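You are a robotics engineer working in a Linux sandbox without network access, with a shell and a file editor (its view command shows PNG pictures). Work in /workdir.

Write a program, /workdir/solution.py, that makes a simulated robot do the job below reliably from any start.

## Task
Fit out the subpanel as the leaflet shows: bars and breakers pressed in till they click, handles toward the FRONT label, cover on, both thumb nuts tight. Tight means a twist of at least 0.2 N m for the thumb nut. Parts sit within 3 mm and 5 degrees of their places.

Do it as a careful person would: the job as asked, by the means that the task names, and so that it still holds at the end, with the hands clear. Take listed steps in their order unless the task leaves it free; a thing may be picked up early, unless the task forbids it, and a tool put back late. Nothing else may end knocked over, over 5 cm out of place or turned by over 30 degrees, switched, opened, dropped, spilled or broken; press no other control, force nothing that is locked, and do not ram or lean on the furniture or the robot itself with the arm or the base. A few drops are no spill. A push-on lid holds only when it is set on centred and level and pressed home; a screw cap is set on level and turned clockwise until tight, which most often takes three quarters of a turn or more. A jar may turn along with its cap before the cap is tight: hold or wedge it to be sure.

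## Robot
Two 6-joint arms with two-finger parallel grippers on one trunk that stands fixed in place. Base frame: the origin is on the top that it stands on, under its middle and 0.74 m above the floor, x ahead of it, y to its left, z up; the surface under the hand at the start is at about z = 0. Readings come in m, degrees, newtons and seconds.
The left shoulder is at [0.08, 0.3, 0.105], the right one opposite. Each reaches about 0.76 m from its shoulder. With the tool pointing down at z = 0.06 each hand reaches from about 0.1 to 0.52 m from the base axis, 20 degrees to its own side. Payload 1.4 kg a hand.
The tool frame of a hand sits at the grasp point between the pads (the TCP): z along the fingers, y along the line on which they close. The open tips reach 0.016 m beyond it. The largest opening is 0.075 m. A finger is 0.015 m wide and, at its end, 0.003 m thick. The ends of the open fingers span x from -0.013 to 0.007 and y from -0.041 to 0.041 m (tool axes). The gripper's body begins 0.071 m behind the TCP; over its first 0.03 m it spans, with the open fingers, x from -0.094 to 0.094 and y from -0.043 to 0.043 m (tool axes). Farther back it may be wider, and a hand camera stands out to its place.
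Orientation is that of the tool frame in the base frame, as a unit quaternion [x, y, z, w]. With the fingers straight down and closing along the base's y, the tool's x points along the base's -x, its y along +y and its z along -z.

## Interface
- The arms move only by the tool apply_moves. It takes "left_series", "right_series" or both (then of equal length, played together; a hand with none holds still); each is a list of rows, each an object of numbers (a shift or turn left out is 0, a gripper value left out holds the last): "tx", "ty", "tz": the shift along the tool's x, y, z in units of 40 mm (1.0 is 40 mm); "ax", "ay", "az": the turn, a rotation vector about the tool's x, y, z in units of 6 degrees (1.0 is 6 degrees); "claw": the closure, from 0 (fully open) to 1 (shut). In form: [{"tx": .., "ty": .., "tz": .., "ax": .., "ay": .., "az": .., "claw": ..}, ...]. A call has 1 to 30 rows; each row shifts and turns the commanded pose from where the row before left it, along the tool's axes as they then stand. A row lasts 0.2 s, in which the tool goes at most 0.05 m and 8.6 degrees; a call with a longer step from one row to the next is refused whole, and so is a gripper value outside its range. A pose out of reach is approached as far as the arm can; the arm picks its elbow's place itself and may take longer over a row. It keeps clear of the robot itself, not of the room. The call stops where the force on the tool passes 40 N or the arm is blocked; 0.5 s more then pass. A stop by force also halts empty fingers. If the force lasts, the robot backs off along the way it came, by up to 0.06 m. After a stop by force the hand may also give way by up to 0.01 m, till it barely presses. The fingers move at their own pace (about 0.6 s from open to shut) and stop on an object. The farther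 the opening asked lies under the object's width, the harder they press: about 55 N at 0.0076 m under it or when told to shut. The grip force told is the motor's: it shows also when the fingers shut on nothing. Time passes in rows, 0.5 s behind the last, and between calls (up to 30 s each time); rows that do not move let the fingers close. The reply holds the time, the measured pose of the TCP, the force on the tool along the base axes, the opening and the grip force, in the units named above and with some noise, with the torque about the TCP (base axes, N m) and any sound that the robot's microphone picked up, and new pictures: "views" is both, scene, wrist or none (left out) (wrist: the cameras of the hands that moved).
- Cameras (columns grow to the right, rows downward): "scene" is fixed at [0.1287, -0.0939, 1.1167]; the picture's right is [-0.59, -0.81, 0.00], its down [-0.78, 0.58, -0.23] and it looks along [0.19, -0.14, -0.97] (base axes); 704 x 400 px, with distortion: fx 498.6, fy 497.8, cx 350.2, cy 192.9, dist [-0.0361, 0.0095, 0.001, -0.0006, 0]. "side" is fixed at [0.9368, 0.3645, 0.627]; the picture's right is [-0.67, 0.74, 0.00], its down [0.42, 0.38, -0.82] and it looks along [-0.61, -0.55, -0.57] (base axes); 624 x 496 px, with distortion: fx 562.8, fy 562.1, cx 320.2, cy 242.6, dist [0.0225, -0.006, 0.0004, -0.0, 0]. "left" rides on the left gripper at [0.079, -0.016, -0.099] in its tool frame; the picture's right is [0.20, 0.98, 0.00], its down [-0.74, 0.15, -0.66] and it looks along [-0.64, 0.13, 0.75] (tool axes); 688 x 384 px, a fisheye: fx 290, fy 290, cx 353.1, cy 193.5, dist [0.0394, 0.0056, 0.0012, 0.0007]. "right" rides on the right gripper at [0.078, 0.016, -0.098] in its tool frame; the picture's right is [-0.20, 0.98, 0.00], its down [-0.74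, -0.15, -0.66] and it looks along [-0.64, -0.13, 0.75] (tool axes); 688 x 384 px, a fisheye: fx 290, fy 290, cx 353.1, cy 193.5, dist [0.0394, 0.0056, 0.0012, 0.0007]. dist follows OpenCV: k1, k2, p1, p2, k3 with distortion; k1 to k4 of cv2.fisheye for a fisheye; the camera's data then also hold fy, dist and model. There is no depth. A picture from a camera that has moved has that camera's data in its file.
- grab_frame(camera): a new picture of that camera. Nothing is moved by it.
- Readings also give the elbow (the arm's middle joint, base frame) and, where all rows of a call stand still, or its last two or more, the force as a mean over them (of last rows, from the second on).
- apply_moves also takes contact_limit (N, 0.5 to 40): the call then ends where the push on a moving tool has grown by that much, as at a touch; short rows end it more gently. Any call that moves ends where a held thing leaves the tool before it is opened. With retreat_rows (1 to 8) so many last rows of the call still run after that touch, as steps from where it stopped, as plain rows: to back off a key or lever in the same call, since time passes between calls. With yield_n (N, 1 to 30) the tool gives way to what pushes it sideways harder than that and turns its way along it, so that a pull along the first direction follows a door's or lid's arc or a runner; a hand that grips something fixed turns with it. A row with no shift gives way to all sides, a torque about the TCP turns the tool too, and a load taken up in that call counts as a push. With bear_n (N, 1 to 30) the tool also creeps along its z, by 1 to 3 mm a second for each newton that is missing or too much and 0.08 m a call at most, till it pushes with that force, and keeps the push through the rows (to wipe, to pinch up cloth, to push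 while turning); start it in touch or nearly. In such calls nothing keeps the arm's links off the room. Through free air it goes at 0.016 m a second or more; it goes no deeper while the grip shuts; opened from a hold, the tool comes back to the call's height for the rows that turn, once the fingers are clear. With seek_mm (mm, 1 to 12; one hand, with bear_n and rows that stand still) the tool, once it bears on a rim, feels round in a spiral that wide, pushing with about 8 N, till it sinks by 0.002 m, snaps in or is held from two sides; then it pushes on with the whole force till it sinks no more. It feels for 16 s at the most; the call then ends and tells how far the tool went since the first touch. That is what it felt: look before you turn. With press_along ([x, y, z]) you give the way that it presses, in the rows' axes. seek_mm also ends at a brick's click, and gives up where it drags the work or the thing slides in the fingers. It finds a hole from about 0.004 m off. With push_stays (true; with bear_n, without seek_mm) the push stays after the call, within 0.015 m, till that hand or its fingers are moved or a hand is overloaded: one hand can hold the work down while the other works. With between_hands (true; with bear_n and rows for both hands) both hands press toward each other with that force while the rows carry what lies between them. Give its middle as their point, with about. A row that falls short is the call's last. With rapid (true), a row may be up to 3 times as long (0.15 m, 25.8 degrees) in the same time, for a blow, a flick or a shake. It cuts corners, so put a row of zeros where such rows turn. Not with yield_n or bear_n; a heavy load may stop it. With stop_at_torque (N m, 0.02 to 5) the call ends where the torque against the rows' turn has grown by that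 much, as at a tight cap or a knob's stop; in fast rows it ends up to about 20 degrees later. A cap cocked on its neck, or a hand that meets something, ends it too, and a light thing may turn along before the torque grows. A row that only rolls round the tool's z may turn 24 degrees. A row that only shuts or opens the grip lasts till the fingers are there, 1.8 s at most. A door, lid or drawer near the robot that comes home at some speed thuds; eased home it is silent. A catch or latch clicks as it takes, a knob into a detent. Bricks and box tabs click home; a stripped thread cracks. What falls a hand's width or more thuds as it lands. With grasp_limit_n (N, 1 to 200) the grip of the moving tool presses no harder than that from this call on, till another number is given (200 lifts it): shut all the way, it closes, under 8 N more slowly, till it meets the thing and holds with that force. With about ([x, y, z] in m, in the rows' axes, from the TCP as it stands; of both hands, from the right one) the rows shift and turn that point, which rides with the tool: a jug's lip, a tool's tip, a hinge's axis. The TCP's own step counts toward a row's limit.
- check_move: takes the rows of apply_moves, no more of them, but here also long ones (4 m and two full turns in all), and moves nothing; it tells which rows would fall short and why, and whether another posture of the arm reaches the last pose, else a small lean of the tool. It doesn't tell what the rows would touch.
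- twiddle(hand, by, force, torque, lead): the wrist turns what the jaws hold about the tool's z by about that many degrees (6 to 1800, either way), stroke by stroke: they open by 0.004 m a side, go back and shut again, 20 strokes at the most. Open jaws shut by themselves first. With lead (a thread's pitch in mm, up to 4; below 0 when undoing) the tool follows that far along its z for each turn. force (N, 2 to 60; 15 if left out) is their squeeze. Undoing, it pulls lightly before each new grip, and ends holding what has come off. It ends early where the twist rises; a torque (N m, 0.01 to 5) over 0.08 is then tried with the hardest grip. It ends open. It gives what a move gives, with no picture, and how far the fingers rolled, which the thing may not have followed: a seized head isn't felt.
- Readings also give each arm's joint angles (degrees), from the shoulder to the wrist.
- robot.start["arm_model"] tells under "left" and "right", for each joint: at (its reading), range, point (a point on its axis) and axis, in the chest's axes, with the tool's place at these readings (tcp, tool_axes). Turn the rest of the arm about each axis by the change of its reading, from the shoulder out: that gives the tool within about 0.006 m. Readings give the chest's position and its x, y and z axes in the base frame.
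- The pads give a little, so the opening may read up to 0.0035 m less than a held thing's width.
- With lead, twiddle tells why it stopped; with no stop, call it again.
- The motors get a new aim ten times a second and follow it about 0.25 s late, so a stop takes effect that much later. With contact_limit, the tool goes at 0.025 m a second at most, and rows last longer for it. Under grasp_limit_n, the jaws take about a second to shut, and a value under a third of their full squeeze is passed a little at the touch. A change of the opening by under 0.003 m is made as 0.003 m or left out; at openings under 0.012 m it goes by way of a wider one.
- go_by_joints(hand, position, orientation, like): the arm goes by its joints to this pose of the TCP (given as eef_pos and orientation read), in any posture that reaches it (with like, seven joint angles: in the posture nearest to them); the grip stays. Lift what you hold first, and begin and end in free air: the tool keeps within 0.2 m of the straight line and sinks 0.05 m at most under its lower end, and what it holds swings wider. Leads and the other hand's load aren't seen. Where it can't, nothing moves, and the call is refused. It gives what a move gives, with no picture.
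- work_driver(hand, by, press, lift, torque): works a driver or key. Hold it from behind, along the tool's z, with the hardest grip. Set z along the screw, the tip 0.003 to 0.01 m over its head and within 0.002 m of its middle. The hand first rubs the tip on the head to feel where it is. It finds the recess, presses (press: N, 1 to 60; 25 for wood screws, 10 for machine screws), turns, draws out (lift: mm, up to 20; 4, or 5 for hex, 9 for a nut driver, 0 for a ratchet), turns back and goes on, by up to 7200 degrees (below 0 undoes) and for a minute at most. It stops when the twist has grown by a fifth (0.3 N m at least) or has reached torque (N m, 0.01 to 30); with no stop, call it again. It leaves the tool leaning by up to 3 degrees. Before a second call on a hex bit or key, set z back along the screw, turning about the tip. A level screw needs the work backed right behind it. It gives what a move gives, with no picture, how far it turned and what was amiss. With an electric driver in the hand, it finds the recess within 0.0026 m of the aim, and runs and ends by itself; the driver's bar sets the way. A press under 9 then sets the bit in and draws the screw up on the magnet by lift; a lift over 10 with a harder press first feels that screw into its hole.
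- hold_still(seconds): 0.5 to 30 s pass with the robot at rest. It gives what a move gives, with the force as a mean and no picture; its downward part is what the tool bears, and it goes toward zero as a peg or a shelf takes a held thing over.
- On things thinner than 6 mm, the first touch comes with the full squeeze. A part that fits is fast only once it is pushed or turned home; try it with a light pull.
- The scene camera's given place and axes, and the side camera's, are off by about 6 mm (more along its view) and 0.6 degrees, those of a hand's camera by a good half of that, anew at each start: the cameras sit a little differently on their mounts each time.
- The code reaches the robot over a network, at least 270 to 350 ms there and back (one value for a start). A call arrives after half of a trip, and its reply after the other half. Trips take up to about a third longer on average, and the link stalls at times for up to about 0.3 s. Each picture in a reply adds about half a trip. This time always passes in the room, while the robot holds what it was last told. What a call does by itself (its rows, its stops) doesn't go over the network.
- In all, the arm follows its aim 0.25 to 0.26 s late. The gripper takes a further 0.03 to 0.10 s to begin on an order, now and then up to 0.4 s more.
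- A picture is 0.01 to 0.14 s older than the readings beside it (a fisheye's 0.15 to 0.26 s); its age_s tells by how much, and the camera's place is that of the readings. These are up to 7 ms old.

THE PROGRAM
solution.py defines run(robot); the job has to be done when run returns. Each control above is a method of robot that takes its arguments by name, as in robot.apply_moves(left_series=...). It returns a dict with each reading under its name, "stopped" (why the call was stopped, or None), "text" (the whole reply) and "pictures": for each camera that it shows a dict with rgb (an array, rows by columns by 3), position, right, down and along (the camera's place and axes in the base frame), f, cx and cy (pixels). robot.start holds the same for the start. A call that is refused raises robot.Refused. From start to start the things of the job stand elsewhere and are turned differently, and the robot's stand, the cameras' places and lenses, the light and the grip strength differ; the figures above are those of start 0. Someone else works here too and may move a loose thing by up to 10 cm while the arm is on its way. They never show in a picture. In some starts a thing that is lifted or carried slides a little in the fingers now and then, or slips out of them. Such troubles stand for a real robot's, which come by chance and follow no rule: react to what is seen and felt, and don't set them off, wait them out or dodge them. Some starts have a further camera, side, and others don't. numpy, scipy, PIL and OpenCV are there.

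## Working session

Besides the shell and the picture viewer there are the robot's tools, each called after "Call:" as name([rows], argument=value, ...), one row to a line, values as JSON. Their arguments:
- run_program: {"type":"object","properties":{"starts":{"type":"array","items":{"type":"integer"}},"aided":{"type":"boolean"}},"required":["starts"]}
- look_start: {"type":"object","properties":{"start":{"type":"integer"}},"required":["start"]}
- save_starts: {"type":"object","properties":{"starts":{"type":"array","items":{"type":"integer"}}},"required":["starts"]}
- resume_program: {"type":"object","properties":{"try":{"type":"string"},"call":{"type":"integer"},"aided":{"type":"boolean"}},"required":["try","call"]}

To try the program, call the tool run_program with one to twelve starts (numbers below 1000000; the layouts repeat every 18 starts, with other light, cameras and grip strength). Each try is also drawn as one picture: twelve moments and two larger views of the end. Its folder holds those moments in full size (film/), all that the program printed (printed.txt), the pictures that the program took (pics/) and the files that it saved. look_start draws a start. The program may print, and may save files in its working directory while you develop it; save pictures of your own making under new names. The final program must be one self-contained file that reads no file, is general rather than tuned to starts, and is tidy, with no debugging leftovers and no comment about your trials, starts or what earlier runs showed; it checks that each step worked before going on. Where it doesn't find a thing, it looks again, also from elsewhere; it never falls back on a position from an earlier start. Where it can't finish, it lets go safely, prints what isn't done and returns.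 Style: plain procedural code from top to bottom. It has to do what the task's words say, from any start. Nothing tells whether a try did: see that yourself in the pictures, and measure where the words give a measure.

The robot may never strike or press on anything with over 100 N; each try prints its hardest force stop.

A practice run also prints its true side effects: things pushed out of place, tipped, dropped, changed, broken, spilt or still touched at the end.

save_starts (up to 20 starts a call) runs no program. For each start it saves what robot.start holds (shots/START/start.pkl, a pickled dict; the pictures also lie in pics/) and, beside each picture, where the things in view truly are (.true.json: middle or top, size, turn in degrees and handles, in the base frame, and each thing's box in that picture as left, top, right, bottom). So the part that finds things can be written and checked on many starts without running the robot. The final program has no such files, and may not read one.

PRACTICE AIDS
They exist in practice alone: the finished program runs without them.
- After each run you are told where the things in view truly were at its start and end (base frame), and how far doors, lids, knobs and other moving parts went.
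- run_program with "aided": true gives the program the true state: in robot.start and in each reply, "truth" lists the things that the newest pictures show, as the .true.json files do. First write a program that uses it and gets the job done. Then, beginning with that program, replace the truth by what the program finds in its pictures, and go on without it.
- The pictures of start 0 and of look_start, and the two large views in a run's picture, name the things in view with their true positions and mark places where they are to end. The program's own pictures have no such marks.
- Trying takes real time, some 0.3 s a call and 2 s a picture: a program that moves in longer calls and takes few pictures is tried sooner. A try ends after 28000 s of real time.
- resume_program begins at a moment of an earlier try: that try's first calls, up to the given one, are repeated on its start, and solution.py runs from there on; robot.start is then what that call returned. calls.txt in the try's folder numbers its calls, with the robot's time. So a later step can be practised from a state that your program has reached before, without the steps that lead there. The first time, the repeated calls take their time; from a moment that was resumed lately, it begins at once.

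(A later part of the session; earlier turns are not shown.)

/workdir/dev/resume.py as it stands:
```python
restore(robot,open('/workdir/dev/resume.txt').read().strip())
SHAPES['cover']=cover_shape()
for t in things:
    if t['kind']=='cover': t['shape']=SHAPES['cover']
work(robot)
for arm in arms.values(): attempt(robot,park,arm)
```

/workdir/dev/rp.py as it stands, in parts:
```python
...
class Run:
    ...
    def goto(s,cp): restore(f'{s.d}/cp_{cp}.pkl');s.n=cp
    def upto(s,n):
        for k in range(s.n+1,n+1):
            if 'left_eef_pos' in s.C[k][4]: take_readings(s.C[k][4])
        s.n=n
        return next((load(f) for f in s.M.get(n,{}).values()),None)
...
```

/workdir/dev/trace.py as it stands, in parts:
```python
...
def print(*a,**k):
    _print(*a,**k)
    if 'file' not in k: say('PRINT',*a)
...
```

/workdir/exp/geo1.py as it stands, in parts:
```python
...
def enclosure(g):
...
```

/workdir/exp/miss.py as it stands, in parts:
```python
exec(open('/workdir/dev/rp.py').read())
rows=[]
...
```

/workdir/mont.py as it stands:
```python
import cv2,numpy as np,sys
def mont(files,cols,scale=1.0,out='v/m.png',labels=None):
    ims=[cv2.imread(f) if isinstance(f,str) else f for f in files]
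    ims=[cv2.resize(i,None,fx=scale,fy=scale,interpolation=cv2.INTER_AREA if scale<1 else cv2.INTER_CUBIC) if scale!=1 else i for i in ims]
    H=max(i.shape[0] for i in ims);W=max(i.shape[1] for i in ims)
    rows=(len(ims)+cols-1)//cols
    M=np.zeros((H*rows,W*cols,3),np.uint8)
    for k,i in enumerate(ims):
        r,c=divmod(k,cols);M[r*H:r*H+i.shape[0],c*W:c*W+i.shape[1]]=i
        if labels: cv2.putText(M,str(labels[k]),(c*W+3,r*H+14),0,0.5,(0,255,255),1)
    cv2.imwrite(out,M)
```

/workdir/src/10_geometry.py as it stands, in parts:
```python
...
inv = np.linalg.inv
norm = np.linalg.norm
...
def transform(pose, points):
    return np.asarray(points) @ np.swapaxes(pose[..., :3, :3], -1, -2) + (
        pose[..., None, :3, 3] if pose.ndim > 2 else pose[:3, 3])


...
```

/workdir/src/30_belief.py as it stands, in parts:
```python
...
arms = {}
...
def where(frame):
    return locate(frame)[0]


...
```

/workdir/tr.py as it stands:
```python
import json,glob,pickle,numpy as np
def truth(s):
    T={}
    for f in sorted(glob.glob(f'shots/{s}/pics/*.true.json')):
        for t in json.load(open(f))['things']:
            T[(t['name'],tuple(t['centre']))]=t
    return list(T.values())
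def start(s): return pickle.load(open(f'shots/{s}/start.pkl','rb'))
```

```bash
cd /workdir; cat src/20_shapes.py; cat exp/pl1.py
```

```text
# ---------------------------------------------------------------- shapes
# A part's frame: x to the right along the panel, y to the rear, z up from its underside.

TABLE, STEEL, SILVER, BLACK = (150, 146, 135), (122, 125, 132), (138, 140, 146), (42, 42, 44)
WHITE, BRASS, COPPER, FINGER = (188, 183, 173), (125, 92, 25), (110, 45, 20), (62, 62, 63)
PAINT = {"red": (170, 35, 28), "blue": (30, 75, 150), "yellow": (185, 150, 20), "green": (45, 125, 55)}
SLOT_PITCH = 25.4
BREAKER_ROW = ("green", "red", "red", "blue", "yellow", "blue", "blue", "red", "yellow", "red", "blue")


def solid(corners, colour):
    """A convex solid from its corners."""
    points = np.array(corners, float) / 1000
    hull = ConvexHull(points)
    planes, face = np.unique(np.round(hull.equations, 5) + 0.0, axis=0, return_inverse=True)
    edges = {tuple(sorted(np.delete(triangle, k))) for i, triangle in enumerate(hull.simplices)
             for k in range(3) if face[i] != face[hull.neighbors[i, k]]}
    middle = (points.max(0) + points.min(0)) / 2
    return {"points": points, "planes": planes, "edges": points[np.array(sorted(edges))], "middle": middle,
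            "radius": norm(points - middle, axis=1).max(), "colour": np.array(colour, float)}


def box(xs, ys, zs, colour):
    return solid(list(itertools.product(xs, ys, zs)), colour)


def circle(radius, corners):
    angles = np.arange(corners) * 2 * np.pi / corners
    return radius * np.c_[np.cos(angles), np.sin(angles)]


def post(x, y, radius, zs, colour, corners=12):
    return solid([(x + a, y + b, z) for a, b in circle(radius, corners) for z in zs], colour)


def assemble(solids):
    """A shape made of convex solids, with the arrays that drawing it needs."""
    points = np.concatenate([s["points"] for s in solids])
    middle = (points.max(0) + points.min(0)) / 2
    return {"solids": solids, "points": points, "middle": middle, "radius": norm(points - middle, axis=1).max(),
            "edges": np.concatenate([s["edges"] for s in solids]),
            "owner": np.concatenate([[k] * len(s["edges"]) for k, s in enumerate(solids)]),
            "middles": np.array([s["middle"] for s in solids]), "radii": np.array([s["radius"] for s in solids])}


def enclosure_shape():
    solids = [box((-167, 167), (-84, 84), (0, 4.4), (68, 68, 70)),
              box((-157, 157), (-37.5, 37.5), (4.4, 10), BLACK),
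              box((-152, 152), (-53.7, -45), (4.4, 4.6), (100, 97, 92))]
    for k in range(12):
        x = (k - 5.5) * SLOT_PITCH
        solids.append(box((x - 1.1, x + 1.1), (-9, 9), (10, 20.3), COPPER))
    rail = ((37.5, 4.4), (37.5, 17.1), (39.5, 21.8), (44, 21.8), (44, 4.4))
    for s, colour in ((-1, (50, 150, 70)), (1, WHITE)):
        solids += [box((-168, 168), (s * 82.1, s * 84.9), (0, 52), STEEL),
                   box((s * 165.2, s * 168), (-84.9, 84.9), (0, 52), STEEL),
                   solid([(x, s * y, z) for x in (-157.8, 157.8) for y, z in rail], BLACK),
                   post(s * 150, s * 64, 7.4, (4.4, 52), STEEL),
                   post(s * 150, s * 64, 3.1, (52, 66), SILVER)]
        for end in (-1, 1):
            x, y = s * 30 + end * 36.3, s * 62
            length = (x - 8.4, x + 8.4)
            solids += [box(length, (y - 8.7, y + 8.7), (4.4, 30.2), colour),
                       box((x + end * 4, x + end * 8.4), (y - 8.7, y + 8.7), (30.2, 35), colour),
                       box(length, (y - 8.7, y - 5.3), (30.2, 35), colour),
                       box(length, (y + 5.3, y + 8.7), (30.2, 35), colour)]
    return assemble(solids)


def breaker_shape(colour):
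    slots = (-SLOT_PITCH / 2, SLOT_PITCH / 2) if colour == "green" else (0.0,)
    extra = slots[-1]
    half = 11.8 + extra
    walls = [[(-half, 13), (-half, 2), (2 - half, 0)]]
    for x in slots:
        walls += [[(x + s * 1.5, 13), (x + s * 1.5, 2.5), (x + s * 3, 0)] for s in (-1, 1)]
    walls.append([(half, 13), (half, 2), (half - 2, 0)])
    feet = [solid([(x, y, z) for x, z in a + b for y in (-37, 37)], BLACK) for a, b in zip(walls[::2], walls[1::2])]
    return assemble(feet + [box((-half, half), (-37, 37), (13, 40), BLACK),
                            box((-half, half), (-21.9, 21.9), (40, 56.1), BLACK),
                            box((-10.5 - extra, 10.5 + extra), (-19.2, 5.5), (56.1, 56.4), PAINT[colour]),
                            box((-7 - extra, 7 + extra), (-14.6, -6.2), (56.1, 65.8), PAINT[colour]),
                            box((-7.5, 7.5), (7.8, 18.7), (56.1, 56.4), WHITE)])


def bar_shape(metal, screws):
    solids = [box((-40, 40), (-4.9, 4.9), (0, 14.5), metal)]
    for x in np.arange(-3, 4) * 11.1:
        solids += [post(x, 0, 3.2, (14.5, 16.5), screws, 8),
                   solid([(x + a, y, 6.3 + b) for a, b in circle(2.05, 8) for y in (-5, 5)], (25, 25, 25))]
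    return assemble(solids)


def cover_shape():
    solids = []
    for s in (-1, 1):
        solids += [box((-170, 170), (s * 23.1, s * 87), (0, 3), STEEL),
                   box((s * 154, s * 170), (-23.1, 23.1), (0, 3), STEEL),
                   box((-29.2, 29.2), (s * 52.6, s * 63.6), (3, 17.8), BLACK)]
    return assemble(solids)


def nut_shape():
    return assemble([post(0, 0, 12.55, (4.5, 16), BRASS, 18), post(0, 0, 7, (0, 4.5), BRASS),
                     post(0, 0, 2.7, (16, 16.1), (20, 15, 5))])


# Sections of a finger in the tool frame: z, the span in x, and the span in y from its pad outward.
FINGER_SECTIONS = ((15.6, (-5.4, 6.5), (0.0, 2.7)), (-9.0, (-26.2, 6.2), (0.5, 7.1)),
                   (-43.5, (-58.7, 6.8), (3.2, 20.6)), (-60.0, (-94.0, 7.5), (3.2, 24.0)))


def gripper_shape(width):
    solids = [box((-94, 12), (-66, 66), (-95, -57), FINGER)]
    for s in (-1, 1):
        sections = [[(x, s * (500 * width + y), z) for x in xs for y in ys] for z, xs, ys in FINGER_SECTIONS]
        solids += [solid(a + b, FINGER) for a, b in zip(sections, sections[1:])]
    return assemble(solids)


SHAPES = {"enclosure": enclosure_shape(), "cover": cover_shape(), "nut": nut_shape(),
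          "brass": bar_shape(BRASS, PAINT["green"]), "silver": bar_shape(SILVER, SILVER),
          **{colour: breaker_shape(colour) for colour in PAINT}}


exec(open('/workdir/dev/lib.py').read())
import os
def setup(s):
    S=start(s);set_up(S);seats[:]=list_seats();room['ground']=[]
    for t in truth(s):
        k=kind_of(t)
        if not k: continue
        if t['tilt']>45:
            st=STANCES[k][1+(s+len(things))%2 if k in PAINT else 1];T=shift(*t['centre'][:2])@spin(Z,t['yaw'])@st
        else: T=tpose(t)
        things.append(new_frame(None,T,on_table(T,3,2),kind=k,shape=SHAPES[k],lost=False,seated=False,failures=[]));room['ground'].append(T[:2,3])
    pic=S['pictures']['scene'];
    for h,a in arms.items(): a['joints']=parked_joints(a)
    feet=[np.c_[circle(0.06, 12) + POLE, np.full(12, 0.6)]]
    for hand in SIDE: feet+=[np.c_[circle(0.03, 12) + shoulder(hand)[:2], np.full(12, 0.14)],box((0, 90), 300 * SIDE[hand] + np.array([-105, 105]), (0, 12), BLACK)["points"]]
    for t in truth(s):
        if not kind_of(t): feet.append(transform(shift(*t['centre'])@spin(Z,t['yaw']),np.array(list(itertools.product(*[(-x/2,x/2) for x in t['size']])))))
    room['fixed']=draw_blocks(feet)
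def stance_of(p): return int(np.argmax([st[2,:3]@where(p)[2,:3] for st in STANCES[p['kind']]]))
if __name__=='__main__':
  for s in map(int,sys.argv[1:]):
    setup(s);t0=time.time();out=[];E=enclosure();C=[t for t in things if t['kind']=='cover'][0]
    for n in range(60):
        step=min([q['step'] for q in seats if not q['done']],default=None);kinds={q['kind'] for q in seats if q['step']==step}
        parts=[t for t in things if t['kind'] in kinds and not t['seated']]
        if not parts: break
        plan=choose_plan(parts)
        if not plan: out.append('STUCK '+str([(p['kind'],stance_of(p),where(p)[:2,3]) for p in parts]));break
        p,a,g=plan['part'],plan['arm'],plan['grasp'];st=stance_of(p);tool=where(p)@g['pose'];a['joints']=joints_for(a,tool)
        for o in arms.values():
            if o is not a: o['joints']=parked_joints(o)
        a['holds']=p;reset_frame(p,a,inv(g['pose']),MODEL_ERROR);p['taken from']=tool@inv(g['pose']);goal=choose_goal(a);a['holds']=None
        if goal['seat']: reset_frame(p,E,goal['seat']['pose']@goal['turn'],MODEL_ERROR);p['seated']=True;goal['seat'].update(part=p,done=True)
        else: reset_frame(p,None,goal['pose'],MODEL_ERROR)
        out.append(f"{p['kind'][:2]}{st}{a['hand'][0].upper()}{'' if goal['seat'] else '>%d'%stance_of(p)}:{plan['cost']:.1f}")
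    print(s,len(out),round(time.time()-t0),'cover yaw',round(np.degrees(np.arctan2(*(inv(where(E))@where(C))[[1,0],0]))),' '.join(out),flush=True)
```

```bash
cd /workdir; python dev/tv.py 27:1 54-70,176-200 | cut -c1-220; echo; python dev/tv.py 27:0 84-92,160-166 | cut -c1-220
```

```text
[54] P down read [-3.8 -3.6 2.7 20.2 7.1 1.4] cam [-3.8 -3.3 2.5 20.2 7.2 1.4] 0.68 F [1.1 0.7 1.8]
[55] bear [4 0 -1.0] F [-0.3 7.9 0.8] off [1.6 0.8 -1.4 0 -0.8 0.4]
[56] P N read [1.5 -2.3 0.7 20 6.2 1.8] cam [0.6 -1.9 1.1 19.9 6.5 1.7] 0.66 F [-0.1 6.7 0.3]
[57] bear [2 2.5 -3.0] F [-3.7 3.7 1.4] off [1 0.4 -0.2 0 -0.2 0.0]
[58] P y read [0.9 -0.6 0.6 20 6.7 1.3] cam [0.5 -1 0.9 20.1 6.8 1.3] 0.68 F [-3.9 3.1 0.1]
[59] bear [3 2 -3.0] F [-1.4 1.7 0.3] off [2 0.7 -0.8 0.1 -0.1 0.2]
[60] P pitch read [2 -0.5 0.1 19.9 -0.1 0.2] cam [0.9 -1.2 0.4 20.1 0.1 0.3] 0.65 F [-1.9 2 2.5]
[61] bear [1 1.5 -6.0] F [2.3 5.4 9.1] off [2.9 0.8 -0.2 0.1 -1.8 1.1]
[62] P flat read [2.8 1.5 1 -0.1 -1.7 1.1] cam [0.9 0.5 1.5 0.4 -1.3 1.1] 0.72 F [3.2 4.5 8.2]
[66] PRINT Setback: the brass bar did not click in
[66] == draw back
[69] look bra 0.67/0.7/540
[69] goal 0 in hand [-0.5 -0.1 -0.8 0.4 0.3 0.0]
[69] TRIAL brass right [1. 1. 0.] tilt 30
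[176] look bra 0.69/0.5/556
[176] goal 0 in hand [-0.2 -0.1 -1.5 0.2 0.9 0.2]
[176] TRIAL brass right [1. 1. 0.] tilt 29
[178] look bra 0.70/0.3/572 enc 0.77/0.4/1813
[180] look bra 0.68/0.3/565 enc 0.70/0.2/1848
[180] off [-0.7 -1.3 1.5 -0.4 0 0.1]
[183] look bra 0.70/0.4/567 enc 0.68/0.6/1862
[183] off [-1.4 -2.6 1.2 -0.5 0.2 0.2]
[186] look bra 0.66/0.2/566 enc 0.66/1.1/1824
[186] off [-2.1 -1.5 2 -0.3 0.4 -0.1]
[189] look bra 0.66/0.2/566 enc 0.68/0.6/1834
[189] off [-1.2 -1.9 1.7 -0.3 0.2 0.2]
[191] look bra 0.65/0.4/569 enc 0.68/0.8/1782
[191] off [-0.2 -0.8 0.5 -0.4 0.3 0.1]
[193] P down read [-2.8 -2.5 1.5 20 6.8 1.2] cam [-2.8 -2.6 1.5 20 6.9 1.2] 0.66 F [0.6 -1.9 0.7]
[194] bear [4 0 -1.0] F [-1.6 4.2 0.1] off [1.7 2 -1.5 0.3 -0.8 0.1]
[195] P N read [1.5 -1.3 0.3 19.7 6.1 1.4] cam [0.5 -1.1 0.8 19.8 6.4 1.3] 0.66 F [-1.1 4.5 -0.6]
[196] bear [2 2.5 -3.0] F [-2.9 3.8 1.5] off [1.2 1 -0.8 0.2 -0.4 -0.2]
[197] P y read [1.1 -0.3 0.1 19.8 6.5 1.1] cam [0.5 -1.2 0.7 20.1 6.5 1.0] 0.66 F [-4.5 3 1.0]
[198] bear [3 2 -3.0] F [-1.3 0.6 2.2] off [2 1.5 -1.3 0.2 -0.4 0]
[199] P pitch read [2 0.1 -0.5 19.8 -0.4 0.0] cam [0.9 -1.3 0.4 20.1 -0.2 0.1] 0.63 F [-2.9 0.5 2.3]
[200] bear [1 1.5 -6.0] F [0.5 1.8 7.9] off [2.6 1.5 -1 0.4 -1.3 0.5]

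[84] P y read [2 -0.4 0.4 19.8 6.9 1.6] cam [0.6 -2.2 0.3 19.9 7 1.4] 0.69 F [2.7 2.7 1.8]
[85] bear [3 -2 -3.0] F [1.9 -0.6 0.9] off [2.9 0.6 -0.6 -0.4 0.4 -0.7]
[86] P pitch read [2.8 -1.3 0.3 19.6 0.5 0.7] cam [0.8 -2.4 -0.6 19.5 0.8 0.4] 0.72 F [2 -0.3 1.3]
[87] bear [1 -1.5 -6.0] F [-2.4 -4.5 6.6] off [-1 -0.9 2.9 -0.1 1.1 -0.1]
[88] P flat read [-1 0.9 2.1 -0.1 1.1 0.1] cam [-0.1 -0.7 1.6 -0.3 1.2 0.1] 0.58 F [-2.3 -2.9 7.0]
[92] PRINT Setback: the silver bar did not click in
[92] == draw back
[160] P flat read [-1.6 0.2 -1.8 1.1 1 0.3] cam [0.2 -0.7 -2.9 0.6 1.1 0.1] 0.56 F [-6.1 -5.1 5.3]
[164] look sil 0.76/2.8/207 enc 0.61/3.2/1618
[164] off [3.7 0 1.6 -0.1 1.3 0.4]
[164] == brass st0 [479 30] right g10/12 cost 4.4 real 458 cpu 38 t 389
[166] look bra 0.58/2.5/397
```

```bash
cd /workdir; cat dev/calls.py; ls runs/027_start1 | head -20; cat dev/lg.py; grep -n "" runs/027_start1/calls.txt | sed -n 60,68p | cut -c1-400
```

```text
import sys,pickle,glob,numpy as np
a=sys.argv[1].split(':');d=sorted(glob.glob(f'/workdir/runs/{int(a[0]):03d}_start{a[1] if len(a)>1 else "*"}'))[0];W=[int(x) for x in sys.argv[2].split(',')]
with open(d+'/log.pkl','rb') as f:
    while True:
        try: e=pickle.load(f)
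        except Exception: break
        if e[0]=='call' and e[1]>max(W): break
        if e[0]=='call' and e[1] in W:
            h=[k[:-7] for k in e[3] if k.endswith('_series')];r=e[4];h=h[0] if h else 'right'
            print(e[1],e[2],{k:(len(v) if k.endswith('series') else v) for k,v in e[3].items()},r.get(h+'_eef_pos'),r.get(h+'_joint angles'),r.get(h+'_force'),r.get(h+'_wrist_torque'),r.get(h+'_width'),r.get('stopped'))
            for l in r.get('text','').splitlines():
                if (l.split(':')[0] not in r or 'out of reach' in l or l.startswith('heard')) and not l.startswith('chest') and 'joints allow' not in l and l.strip(): print('    ',l[:300])
calls.txt
cp_0.pkl
cp_101.pkl
cp_104.pkl
cp_127.pkl
cp_130.pkl
cp_150.pkl
cp_153.pkl
cp_173.pkl
cp_176.pkl
cp_208.pkl
cp_211.pkl
cp_218.pkl
cp_224.pkl
cp_230.pkl
cp_236.pkl
cp_242.pkl
cp_248.pkl
cp_254.pkl
cp_260.pkl
exec(open('/workdir/dev/lib.py').read())
def rundir(n,s=None): return sorted(glob.glob(f'/workdir/runs/{int(n):03d}_start{"*" if s is None else s}'))[0]
def readlog(d,upto=1e9):
    L=[]
    with open(d+'/log.pkl','rb') as f:
        while True:
            try: L.append(pickle.load(f))
            except Exception: return L
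            if L[-1][0]=='call' and L[-1][1]>upto: return L
def picmap(d,L):
    F=sorted(glob.glob(d+'/pics/*.png'),key=lambda f:int(os.path.basename(f).split('_')[0]));M={0:{}};Q={}
    for f in F:
        n,cam=os.path.basename(f)[:-4].split('_')[:2]
        if int(n)==0: M[0][cam]=f
        else: Q.setdefault(cam,[]).append(f)
    for e in L:
        if e[0]=='call':
            for cam in e[4].get('cams',[]):
                if Q.get(cam): M.setdefault(e[1],{})[cam]=Q[cam].pop(0)
    return M
def view(specs,cols=2,z=1.1,box=None,out='v/m1.png',plain=False,on=None,r=70):
    """specs: list of (dir, calls); on='bra' crops round that kind's fit."""
    ims=[];lab=[]
    for d,calls in specs:
        L=readlog(d,max(calls));M=picmap(d,L)
        for c in calls:
            for cam,f in M.get(c,{}).items():
                E=[e for e in L if e[0]=='fit' and e[1]==c and e[2]==cam];p=load(f);b=box
                if on:
                    e=[e for e in E if e[3].startswith(on)];e=min(e,key=lambda e:norm(e[4]['pose'][:3,3])) if e else None
                    m=project(p,transform(e[4]['pose'],e[4]['edges']['points'].mean(0))) if e else np.array([344,200]);m=np.clip(m,(r*1.3,r),(688-r*1.3,384-r));b=(m[0]-r*1.3,m[1]-r,m[0]+r*1.3,m[1]+r)
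                for pl in ((True,False) if plain=='both' else (plain,)):
                    ims.append(draw(p,[] if pl else [e[4] for e in E],z,b));lab.append(f'{c} {cam[0]} '+' '.join(f"{e[3][:2]}{e[4]['support']:.2f}" for e in E))
    mont(ims,cols,1,out,lab)
if __name__=='__main__' and sys.argv[0].endswith('lg.py'):
    A=sys.argv[1:];specs=[]
    while A and '=' not in A[0]: specs.append((rundir(*A[0].split(':')),[int(x) for x in A[1].split(',')]));A=A[2:]
    view(specs,**eval('dict('+' '.join(A)+')'))
60:60 163.3 s apply_moves
61:61 167.3 s apply_moves
62:62 168.3 s apply_moves
63:63 170.6 s apply_moves
64:64 172.6 s apply_moves
65:65 174.8 s apply_moves
66:66 177.6 s apply_moves
67:67 179.1 s apply_moves
68:68 181.7 s apply_moves
```

```bash
cd /workdir; cat dev/trace.py dev/hooks.py dev/rp.py dev/quick.py
```

```text
import traceback as _tb, glob as _gl
_T0=_tm.time();_LAST={};_CAP=[2400]
def say(*a):
    with open('trace.txt','a') as o: print(f'[{_N[0]}]',*a,file=o)
def checkpoint(name):
    r=dict(room,fixed=room['fixed'].astype(np.float16))
    import gzip;_pk.dump((belief,arms,cameras,things,r,seats,SHAPES['enclosure']),gzip.open(f'cp_{_N[0]}.pkl','wb',1))
def restore(robot,f):
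    import gzip;b,a,c,t,r,s,sh=_pk.load(gzip.open(f,'rb'));seats[:]=s;SHAPES['enclosure']=sh;belief.update(b);arms.update(a);cameras.update(c);things[:]=t;room.update(r);room['fixed']=room['fixed'].astype(np.float32);[a.setdefault('latched',False) for a in arms.values()]
    if robot is not None and 'left_eef_pos' in robot.start: take_readings(robot.start)
def stance_of(k,T): return int(np.argmax([st[2,:3]@T[2,:3] for st in STANCES[k]]))
def xy(T): return (T[:2,3]*1000).round().astype(int)
def r1(v): return np.round(v,1).tolist()
def wrap(name,before=None,after=None):
    f=globals()[name]
    def g(*a,**k):
        if before: before(*a,**k)
        r=f(*a,**k)
        if after: after(r,*a,**k)
        return r
    globals()[name]=g
def _plan(robot,p):
    checkpoint('');part=p['part'];g=p['grasp']
    say(f"== {part['kind']} st{stance_of(part['kind'],where(part))} {xy(where(part))} {p['arm']['hand']} g{g['number']}/{apart(p['approach'],g['pose'])[1]:.0f} cost {p['cost']:.1f} real {_tm.time()-_T0:.0f} cpu {_tm.process_time():.0f} t {_LAST.get('t',0):.0f}")
wrap('pick',_plan)
wrap('survey',lambda r:(checkpoint(''),say('== survey',missing_kinds())),lambda o,r:say('surveyed, missing',missing_kinds(),f"real {_tm.time()-_T0:.0f}"))
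wrap('adopt',None,lambda t,view,f:say('found',f['kind'],t['kind'],stance_of(f['kind'],f['stance']),stance_of(t['kind'],where(t)),xy(where(t)@shift(*t['shape']['middle'])),f"su {f['support']:.2f} sc {f['score']:.2f}"))
wrap('choose_goal',None,lambda g,a:(checkpoint(''),say(' goal',[s is g['seat'] for s in seats].index(True) if g['seat'] else f"table st{stance_of(a['holds']['kind'],g['pose'])} {xy(g['pose'])}",'in hand',r1(mm(a['holds']['pose']@a['grasp']['pose'])))))
wrap('look',None,lambda r,robot,arm,wanted=():wanted and say('  look',' '.join(f"{t['kind'][:3]} {f['support']:.2f}/{f['surprise']:.1f}/{f['count']:.0f}{'' if f['good'] else ' BAD'}" if f else t['kind'][:3]+' NONE' for t,f in zip(wanted,r[1]))))
wrap('offset_from',None,lambda r,*a:say('  off',r1(np.r_[r[:3]*1000,np.degrees(r[3:])])))
wrap('close_on',lambda robot,arm,part,grasp,*a:say('  down',r1(mm(inv(where(part)@grasp['pose'])@where(arm)))),lambda r,robot,arm,*a:say('  width',arm['width']))
wrap('bear_on',None,lambda r,robot,arm,poses,force,*a,**k:say('  bear',r1(force),'F',r.get(arm['hand']+'_force'),'off',r1(mm(inv(where(enclosure())@np.reshape(poses,(-1,4,4))[-1])@where(arm['holds'])))))
wrap('lose',lambda t:say('LOST',t['kind'],(where(t)[:3,3]*1000).round()))
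wrap('draw_back',lambda r:(checkpoint(''),say('== draw back')))
wrap('inspect',lambda r,p,roll:say('  inspect',(p*1000).round(),roll))
wrap('tighten',lambda *a:(checkpoint(''),say('== tighten')))
_take=take_readings
def take_readings(r):
    _take(r);_LAST['t']=r['t']
    for l in r.get('text','').splitlines():
        if (l.split(':')[0] not in r or 'out of reach' in l or l.startswith('heard') or l.startswith('stopped')) and not l.startswith('chest') and 'joints allow' not in l and l.strip(): say('  >>',l[:170])
    if _tm.time()-_T0>_CAP[0]: raise SystemExit
_print=print
def print(*a,**k):
    _print(*a,**k)
    if 'file' not in k: say('PRINT',*a)
_run=run
def run(robot):
    robot=_Spy(robot)
    try:
        if robot.start.get('t',1)>0:
            exec(open('/workdir/dev/resume.py').read(),globals(),dict(robot=robot))
        else: _run(robot)
    except SystemExit: say('CAP')
    except Exception:
        say(_tb.format_exc());raise
    finally: checkpoint('');say(f"END real {_tm.time()-_T0:.0f} cpu {_tm.process_time():.0f} t {_LAST.get('t',0):.0f}")
_move=move
def move(robot,arm,way,step=.035,load=None,**k):
    r=_move(robot,arm,way,step,load,**k)
    if "stop_at_torque" in k or (k.get("still")==2 and load is not None): say('  twist',None if load is None else r1(load[5]*10),'j6',r1(arm['joints'][5]),r[arm['hand']+'_wrist_torque'],r[arm['hand']+'_force'],'w',arm['width'],[r1(mm(s['part']['pose'])[:3]) for s in seats if s['kind']=='nut' and s['part'] and not s['done']])
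    return r

# ================= development hooks =================
import pickle as _pk, time as _tm
np.set_printoptions(precision=2,suppress=True,linewidth=200)
_LOG=[];_N=[0];_FITS=[]
def mm(T): t=to_twist(T);return np.r_[t[:3]*1000,np.degrees(t[3:])].round(2)
def kind_of(t):
    n=t['name']
    return n.split()[0] if 'breaker' in n or 'bar' in n else 'enclosure' if 'enclosure' in n else 'cover' if 'cover' in n else 'nut' if 'nut' in n else None
def tpose(t,flip=0):
    R=spin(Z,t['yaw'])
    if t['tilt']>45: R=R@(spin(X,90 if flip else -90) if 'bar' in t['name'] else spin(Y,90 if flip else -90))
    return shift(*t['centre'])@R@shift(z=-t['size'][2]/2)
class _Spy:
    def __init__(s,robot): s._r=robot;s.start=robot.start;s.Refused=robot.Refused;_pk.dump(('start',{a:b for a,b in robot.start.items() if a!='pictures'}),open('log.pkl','ab'))
    def __getattr__(s,name):
        f=getattr(s._r,name)
        def g(**k):
            r=f(**k);_N[0]+=1
            for c,p in r.get('pictures',{}).items(): p['call']=_N[0];p['name']=c
            with open('log.pkl','ab') as o: _pk.dump(('call',_N[0],name,k,dict({a:b for a,b in r.items() if a!='pictures'},cams=list(r.get('pictures',{})))),o)
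            return r
        return g
_sight=sight
def sight(picture,camera,frame,*a,**k):
    fit=_sight(picture,camera,frame,*a,**k)
    if fit:
        with open('log.pkl','ab') as o: _pk.dump(('fit',picture.get('call',0),picture.get('name'),frame.get('kind','hand'),dict(fit,edges=dict(points=fit['edges']['points'].astype(np.float32)))),o)
    return fit
exec(open('/workdir/dev/lg.py').read().split("if __name__")[0])
import gzip
def restore(f):
    b,a,c,t,r,s,sh=pickle.load(gzip.open(f,'rb'));seats[:]=s;SHAPES['enclosure']=sh;belief.update(b);arms.update(a);cameras.update(c);things[:]=t;room.update(r);room['fixed']=room['fixed'].astype(np.float32)
class Run:
    def __init__(s,spec,upto=1e9): s.d=rundir(*spec.split(':'));s.L=readlog(s.d,upto);s.M=picmap(s.d,s.L);s.C={e[1]:e for e in s.L if e[0]=='call'}
    def goto(s,cp): restore(f'{s.d}/cp_{cp}.pkl');s.n=cp
    def upto(s,n):
        for k in range(s.n+1,n+1):
            if 'left_eef_pos' in s.C[k][4]: take_readings(s.C[k][4])
        s.n=n
        return next((load(f) for f in s.M.get(n,{}).values()),None)
def near(kind,xy=(0,0)): return min((t for t in things if t['kind']==kind),key=lambda t:norm(where(t)[:2,3]-xy))
def sig(f): return (np.sqrt(np.diag(f))*np.r_[[1000]*3,[57.3]*3]).round(2)
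# aided: one survey pass, the rest from the truth
_TRUTH={}
_take0=take_readings
_overview=overview
def truth_now(robot):
    return robot.grab_frame(camera='scene').get('truth') or []
def survey(robot):
    checkpoint('');say('== survey',missing_kinds())
    for part in loose_parts():
        part["lost"] = not is_held(part) and not any(s["kind"] == part["kind"] and not s["part"] for s in seats)
    view = overview(robot)
    if enclosure() and not room["calibrated"]:
        calibrate(robot);room["calibrated"] = True
    for a in arms.values(): park(robot,a)
    T=truth_now(robot);E=where(enclosure())
    todo=[t for t in T if kind_of(t) in missing_kinds() and np.any(np.abs(transform(inv(E),t['centre'])[:2])>(.17,.086))]
    for t in sorted(todo,key=lambda t:t['centre'][1]):
        known=lambda:any(norm(transform(where(p),p['shape']['middle'])[:2]-t['centre'][:2])<.025 for p in loose_parts())
        for roll in (0,60):
            if not known(): inspect(robot,np.array(t['centre'][:2]),roll)
        if not known():
            k=kind_of(t);say('FROM TRUTH',k,t['centre'],t['tilt']);pose=tpose(t)
            th=new_frame(None,pose,on_table(pose,4,2),kind=k,shape=SHAPES[k],lost=False,seated=False,failures=[]);things.append(th);room['ground'].append(pose[:2,3])
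    view=overview(robot);room['surveyed']=True;say('surveyed, missing',missing_kinds(),f"real {_tm.time()-_T0:.0f}")
```

```bash
cd /workdir; python dev/calls.py 27:1 61,62,63,64,65,66,202,203,204; python dev/calls.py 27:0 88,89,90,91,92; python dev/calls.py 27:2 99,100,101,102,103,104; python dev/lg.py 27:1 58,60,62,201 "on='bra',z=2.2,r=100,cols=2"
```

```text
61 apply_moves {'right_series': 14} [0.1775, -0.3215, 0.0475] [-48.5, -7.8, 0.0, 140.1, 68.1, 72.9, 35.8] [2.3, 5.4, 9.1] [-1.09, 0.32, 0.37] 0.0094 None
62 apply_moves {'right_series': 1, 'views': 'wrist'} [0.1775, -0.3215, 0.0475] [-48.5, -7.8, 0.0, 140.1, 68.1, 72.9, 35.8] [3.2, 4.5, 8.2] [-1.1, 0.33, 0.34] 0.0094 None
63 apply_moves {'right_series': 5} [0.1762, -0.3221, 0.0468] [-48.7, -7.9, 0.0, 140.2, 68.0, 73.1, 35.5] [4.5, 4.4, 12.6] [-1.49, 0.35, 0.45] 0.0094 None
64 apply_moves {'right_series': 6} [0.1765, -0.3225, 0.0461] [-48.7, -7.8, 0.0, 140.3, 67.7, 73.2, 35.4] [4.1, 8.1, 20.2] [-2.41, 0.44, 0.3] 0.0094 None
65 apply_moves {'right_series': 7} [0.1768, -0.323, 0.0453] [-48.6, -7.8, 0.0, 140.3, 67.5, 73.2, 35.5] [3.6, 8.3, 26.7] [-2.29, 0.44, 0.32] 0.0094 None
66 apply_moves {'right_series': 10} [0.176, -0.3204, 0.0496] [-49.1, -7.2, 0.0, 139.8, 69.1, 72.5, 35.0] [2.6, 2.2, 7.9] [-1.1, 0.26, 0.36] 0.0094 None
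202 apply_moves {'right_series': 5} [0.1768, -0.3224, 0.0458] [-48.5, -8.2, 0.0, 140.4, 67.6, 73.3, 35.9] [2.4, 4.9, 13.0] [-1.29, 0.29, 0.24] 0.0094 None
203 apply_moves {'right_series': 6} [0.177, -0.3228, 0.0453] [-48.5, -8.2, 0.0, 140.5, 67.4, 73.3, 35.9] [1.9, 4.9, 18.4] [-1.58, 0.34, 0.22] 0.0094 None
204 apply_moves {'right_series': 7} [0.1772, -0.323, 0.0438] [-48.0, -8.3, 0.0, 140.5, 67.0, 73.8, 36.5] [2.2, 7.1, 25.0] [-1.86, 0.24, 0.15] 0.0094 None
     heard: snap
88 apply_moves {'right_series': 1, 'views': 'wrist'} [0.3604, -0.2329, 0.0568] [30.6, 33.1, 0.0, 89.9, 80.8, 111.8, -55.0] [-2.3, -2.9, 7.0] [0.83, -0.34, 0.38] 0.009 None
89 apply_moves {'right_series': 7} [0.3612, -0.2315, 0.0556] [30.7, 33.1, 0.0, 89.8, 80.4, 111.6, -55.1] [-3.7, -3.7, 12.1] [1.24, -0.38, 0.45] 0.009 None
90 apply_moves {'right_series': 7} [0.361, -0.231, 0.0545] [30.6, 33.1, 0.0, 89.9, 80.3, 111.2, -55.3] [-1.8, -4.2, 19.9] [1.66, -0.49, 0.48] 0.009 None
91 apply_moves {'right_series': 8} [0.361, -0.2307, 0.052] [30.1, 33.0, 0.0, 90.0, 79.8, 110.0, -56.0] [-5.8, -7.8, 25.1] [2.13, -0.8, 0.84] 0.009 None
92 apply_moves {'right_series': 12} [0.3614, -0.2331, 0.0568] [30.5, 33.2, 0.0, 89.6, 80.8, 111.8, -54.9] [-2.1, -3.2, 3.6] [0.45, -0.06, 0.05] 0.009 None
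99 apply_moves {'right_series': 7} [0.2997, -0.0572, 0.0534] [60.6, 33.9, 0.0, 85.4, 71.7, 116.8, -21.8] [2.5, 0.5, 2.0] [0.18, -0.04, 0.15] 0.009 None
100 apply_moves {'right_series': 1, 'views': 'wrist'} [0.2997, -0.0572, 0.0534] [60.6, 33.9, 0.0, 85.4, 71.7, 116.8, -21.8] [2.0, 0.3, 2.0] [0.15, -0.04, 0.14] 0.009 None
101 apply_moves {'right_series': 17} [0.3056, -0.057, 0.051] [54.4, 42.1, 0.0, 70.9, 84.6, 102.1, -33.0] [-0.4, -2.5, 4.8] [0.05, 0.02, 0.03] 0.009 None
102 apply_moves {'right_series': 1, 'views': 'wrist'} [0.3056, -0.057, 0.051] [54.4, 42.1, 0.0, 70.9, 84.6, 102.1, -33.0] [0.3, -1.4, 4.8] [0.11, 0.01, 0.05] 0.009 None
103 apply_moves {'right_series': 7} [0.3073, -0.0558, 0.0498] [54.3, 42.5, 0.0, 70.4, 84.6, 102.0, -33.0] [-0.7, -2.0, 8.4] [0.25, -0.01, 0.09] 0.009 None
104 apply_moves {'right_series': 6} [0.3073, -0.0556, 0.049] [54.0, 42.4, 0.0, 70.4, 84.4, 101.4, -33.4] [-0.2, -0.7, 13.2] [0.35, 0.07, 0.13] 0.009 None
```

View /workdir/v/m1.png

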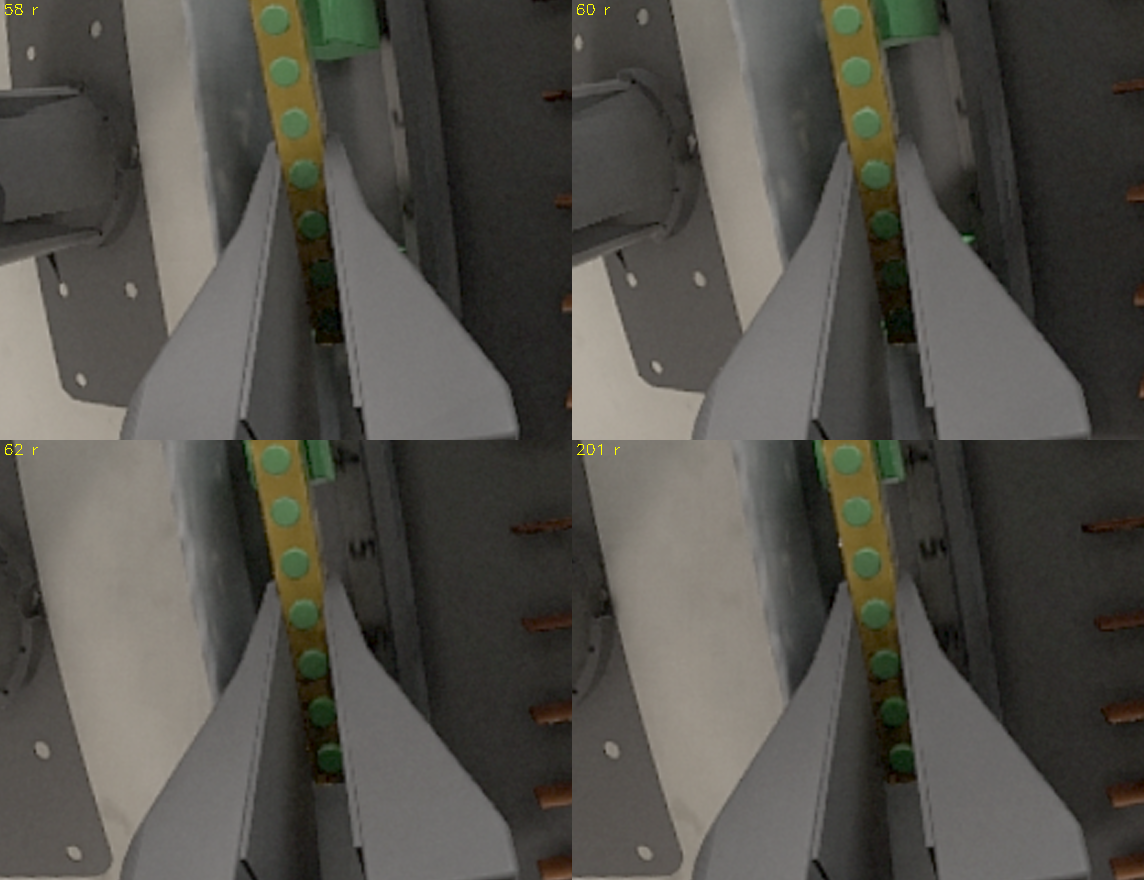

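```bash
cd /workdir; cat dev/lib.py; cat > exp/st1.py <<'E'
exec(open('/workdir/dev/rp.py').read())
import re
for s in range(10):
    R=Run('27:%d'%s);L=open(R.d+'/trace.txt').read().splitlines();cp=None
    for l in L:
        n=int(l[1:l.index(']')]) if l.startswith('[') else 0
        if 'TRIAL' in l: cp=n;tr=l
        if ' P flat' in l:
            R.goto(cp);R.upto(n);a=[a for a in arms.values() if a['holds']][0];r=R.C[n][4];F=np.array(r[a['hand']+'_force']);T=np.array(r[a['hand']+'_wrist_torque'])
            rel=inv(where(a))@where(enclosure());st=transform(rel,np.array([[-.15,-.064,.066],[.15,.064,.066]]))*1000;st=st[norm(st,axis=1).argmin()]
            snap=any('snap' in R.C[k][4].get('text','') for k in range(n-3,n+4) if k in R.C)
            print(s,tr,'up in tool',rel[:3,2].round(2),'stud',st.round(),'F',F,'T',T,snap)
E
OMP_NUM_THREADS=1 python exp/st1.py
```

```text
import sys,glob,json,pickle,time,os
sys.path.insert(0,'/workdir')
for _f in sorted(glob.glob('/workdir/src/*.py')): exec(compile(open(_f).read(),_f,'exec'))
np.set_printoptions(precision=3,suppress=True,linewidth=170)
from mont import mont
from tr import truth,start
def load(f):
    p=json.load(open(f[:-4]+'.json'));p['rgb']=cv2.imread(f)[...,::-1].copy();p['file']=f;return p
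def mm(T): t=to_twist(T);return np.r_[t[:3]*1000,np.degrees(t[3:])].round(2)
def kind_of(t):
    n=t['name']
    return n.split()[0] if 'breaker' in n or 'bar' in n else 'enclosure' if 'enclosure' in n else 'cover' if 'cover' in n else 'nut' if 'nut' in n else None
def tpose(t,flip=0):
    R=spin(Z,t['yaw'])
    if t['tilt']>45: R=R@(spin(X,90 if flip else -90) if 'bar' in t['name'] else spin(Y,90 if flip else -90))
    return shift(*t['centre'])@R@shift(z=-t['size'][2]/2)
def draw(pic,fits,z=2,box=None,gam=.6):
    im=cv2.resize((255*(pic['rgb'][...,::-1]/255.)**gam).astype(np.uint8),None,fx=z,fy=z,interpolation=cv2.INTER_CUBIC)
    for f in fits:
        if not f: continue
        P=project(pic,transform(f['pose'],f['edges']['points']))
        for q,a in zip((P+.5)*z-.5,f['agreed']): cv2.circle(im,(int(q[0]*16),int(q[1]*16)),9 if z<3 else 14,((0,255,255) if f.get('good',1) else (255,255,0)) if a>.4 else (255,0,255),-1,cv2.LINE_AA,4)
    return im if box is None else im[int(box[1]*z):int(box[3]*z),int(box[0]*z):int(box[2]*z)]
0 [69] TRIAL silver right [ 1. -1.  0.] tilt 22 up in tool [ 0.49  0.08 -0.87] stud [116.  -1.  52.] F [-2.3 -2.9  7. ] T [ 0.83 -0.34  0.38] False
0 [95] TRIAL silver right [ 1. -1.  0.] tilt 30 up in tool [ 0.48  0.09 -0.87] stud [117.  -1.  51.] F [-1.3 -1.9  7.4] T [ 0.84 -0.31  0.41] False
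0 [121] TRIAL silver right [ 1. -1.  0.] tilt 28 up in tool [ 0.47  0.08 -0.88] stud [118.  -1.  48.] F [-1.8 -2.2  7. ] T [ 0.53 -0.32  0.28] False
0 [144] TRIAL silver right [ 1. -1.  0.] tilt 29 up in tool [ 0.46  0.06 -0.89] stud [120.  -1.  44.] F [-6.1 -5.1  5.3] T [ 0.93 -0.99  0.72] True
0 [215] TRIAL brass right [1. 1. 0.] tilt 1 up in tool [-0.   -0.01 -1.  ] stud [-117.    4.  -14.] F [0.3 1.3 7. ] T [ 0.    0.14 -0.02] True
1 [46] TRIAL brass right [1. 1. 0.] tilt 30 up in tool [ 0.47  0.01 -0.88] stud [120.  -1.  46.] F [3.2 4.5 8.2] T [-1.1   0.33  0.34] False
1 [69] TRIAL brass right [1. 1. 0.] tilt 30 up in tool [ 0.47  0.01 -0.88] stud [121.  -1.  45.] F [2.8 4.  8.1] T [-1.09  0.34  0.3 ] False
1 [104] TRIAL brass right [1. 1. 0.] tilt 29 up in tool [ 0.46  0.01 -0.89] stud [121.  -1.  45.] F [0.2 1.4 8.1] T [-0.64  0.25  0.19] False
1 [130] TRIAL brass right [1. 1. 0.] tilt 29 up in tool [ 0.46  0.01 -0.89] stud [122.  -1.  45.] F [1.4 1.5 6.8] T [-0.53  0.26  0.18] False
1 [153] TRIAL brass right [1. 1. 0.] tilt 29 up in tool [ 0.47  0.   -0.88] stud [121.  -2.  45.] F [0.5 1.6 6.2] T [-0.45  0.13  0.12] False
1 [176] TRIAL brass right [1. 1. 0.] tilt 29 up in tool [ 0.47  0.01 -0.88] stud [121.  -2.  45.] F [1.  1.9 6.7] T [-0.55  0.18  0.19] True
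2 [45] TRIAL brass left [-1.  1.  0.] tilt 1 up in tool [-0.01  0.   -1.  ] stud [119.  -3. -16.] F [ 0.6 -2.   5.5] T [ 0.01 -0.03  0.01] True
2 [80] TRIAL silver right [ 1. -1.  0.] tilt 19 up in tool [ 0.38 -0.03 -0.92] stud [120.  -6.  35.] F [ 0.3 -1.4  4.8] T [0.11 0.01 0.05] False
2 [126] TRIAL silver right [ 1. -1.  0.] tilt 3 up in tool [ 0.08  0.   -1.  ] stud [119.  -4.  -2.] F [-0.7 -0.6  5.7] T [ 0.14 -0.05  0.02] True
3 [60] TRIAL brass left [1. 1. 0.] tilt 18 up in tool [-0.33  0.01 -0.95] stud [105.  -3. -54.] F [ 0.5 -0.9  4.4] T [ 0.01  0.13 -0.05] True
3 [240] TRIAL silver right [ 1. -1.  0.] tilt 1 up in tool [ 0.04 -0.02 -1.  ] stud [121.  -2. -11.] F [ 0.7 -0.2  4.8] T [ 0.05  0.04 -0.01] True
4 [39] TRIAL silver right [-1. -1.  0.] tilt 21 up in tool [-0.35  0.17 -0.92] stud [105.   3. -47.] F [0.1 0.5 7.9] T [-0.27 -0.1   0.01] False
4 [65] TRIAL silver right [-1. -1.  0.] tilt 25 up in tool [-0.39  0.2  -0.9 ] stud [100.   4. -56.] F [-1.6  0.2  5.9] T [-0.02 -0.19  0.03] False
4 [88] TRIAL silver right [-1. -1.  0.] tilt 26 up in tool [-0.39  0.21 -0.9 ] stud [100.   5. -56.] F [ 0.2 -0.1  5.3] T [ 0.03 -0.17 -0.07] False
4 [130] TRIAL silver right [-1. -1.  0.] tilt 3 up in tool [-0.05 -0.   -1.  ] stud [120.  -1. -24.] F [-0.9 -0.4  8.1] T [-0.13 -0.06 -0.03] True
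5 [42] TRIAL brass right [1. 1. 0.] tilt 10 up in tool [ 0.13  0.02 -0.99] stud [125.  -1.  -0.] F [ 1.3 -0.2  6.7] T [0.11 0.19 0.04] True
7 [67] TRIAL silver right [ 1. -1.  0.] tilt 1 up in tool [ 0.03 -0.   -1.  ] stud [117.  -3. -11.] F [-0.3  0.8  4.5] T [ 0.06 -0.02 -0.02] True
7 [125] TRIAL brass right [-1.  1.  0.] tilt 30 up in tool [ 0.46  0.06 -0.89] stud [117.   2.  46.] F [-1.4 -3.5 10.7] T [-0.28  0.03  0.01] False
7 [149] TRIAL brass right [1. 1. 0.] tilt 28 up in tool [ 0.46  0.04 -0.89] stud [119.  -1.  44.] F [-1.  -1.3  7.7] T [-0.2   0.2  -0.05] False
7 [172] TRIAL brass right [1. 1. 0.] tilt 28 up in tool [ 0.45  0.05 -0.89] stud [120.   0.  43.] F [-1.1 -0.9  5.5] T [0.13 0.12 0.05] False
8 [63] TRIAL silver right [ 1. -1.  0.] tilt 3 up in tool [ 0.   -0.01 -1.  ] stud [122.  -3. -17.] F [-0.4  0.4  5.7] T [ 0.09  0.05 -0.04] True
9 [75] TRIAL brass left [-1.  1.  0.] tilt 0 up in tool [-0.   -0.01 -1.  ] stud [119.  -2. -19.] F [-1.3 -2.6  5.9] T [ 0.03 -0.15  0.04] True
```

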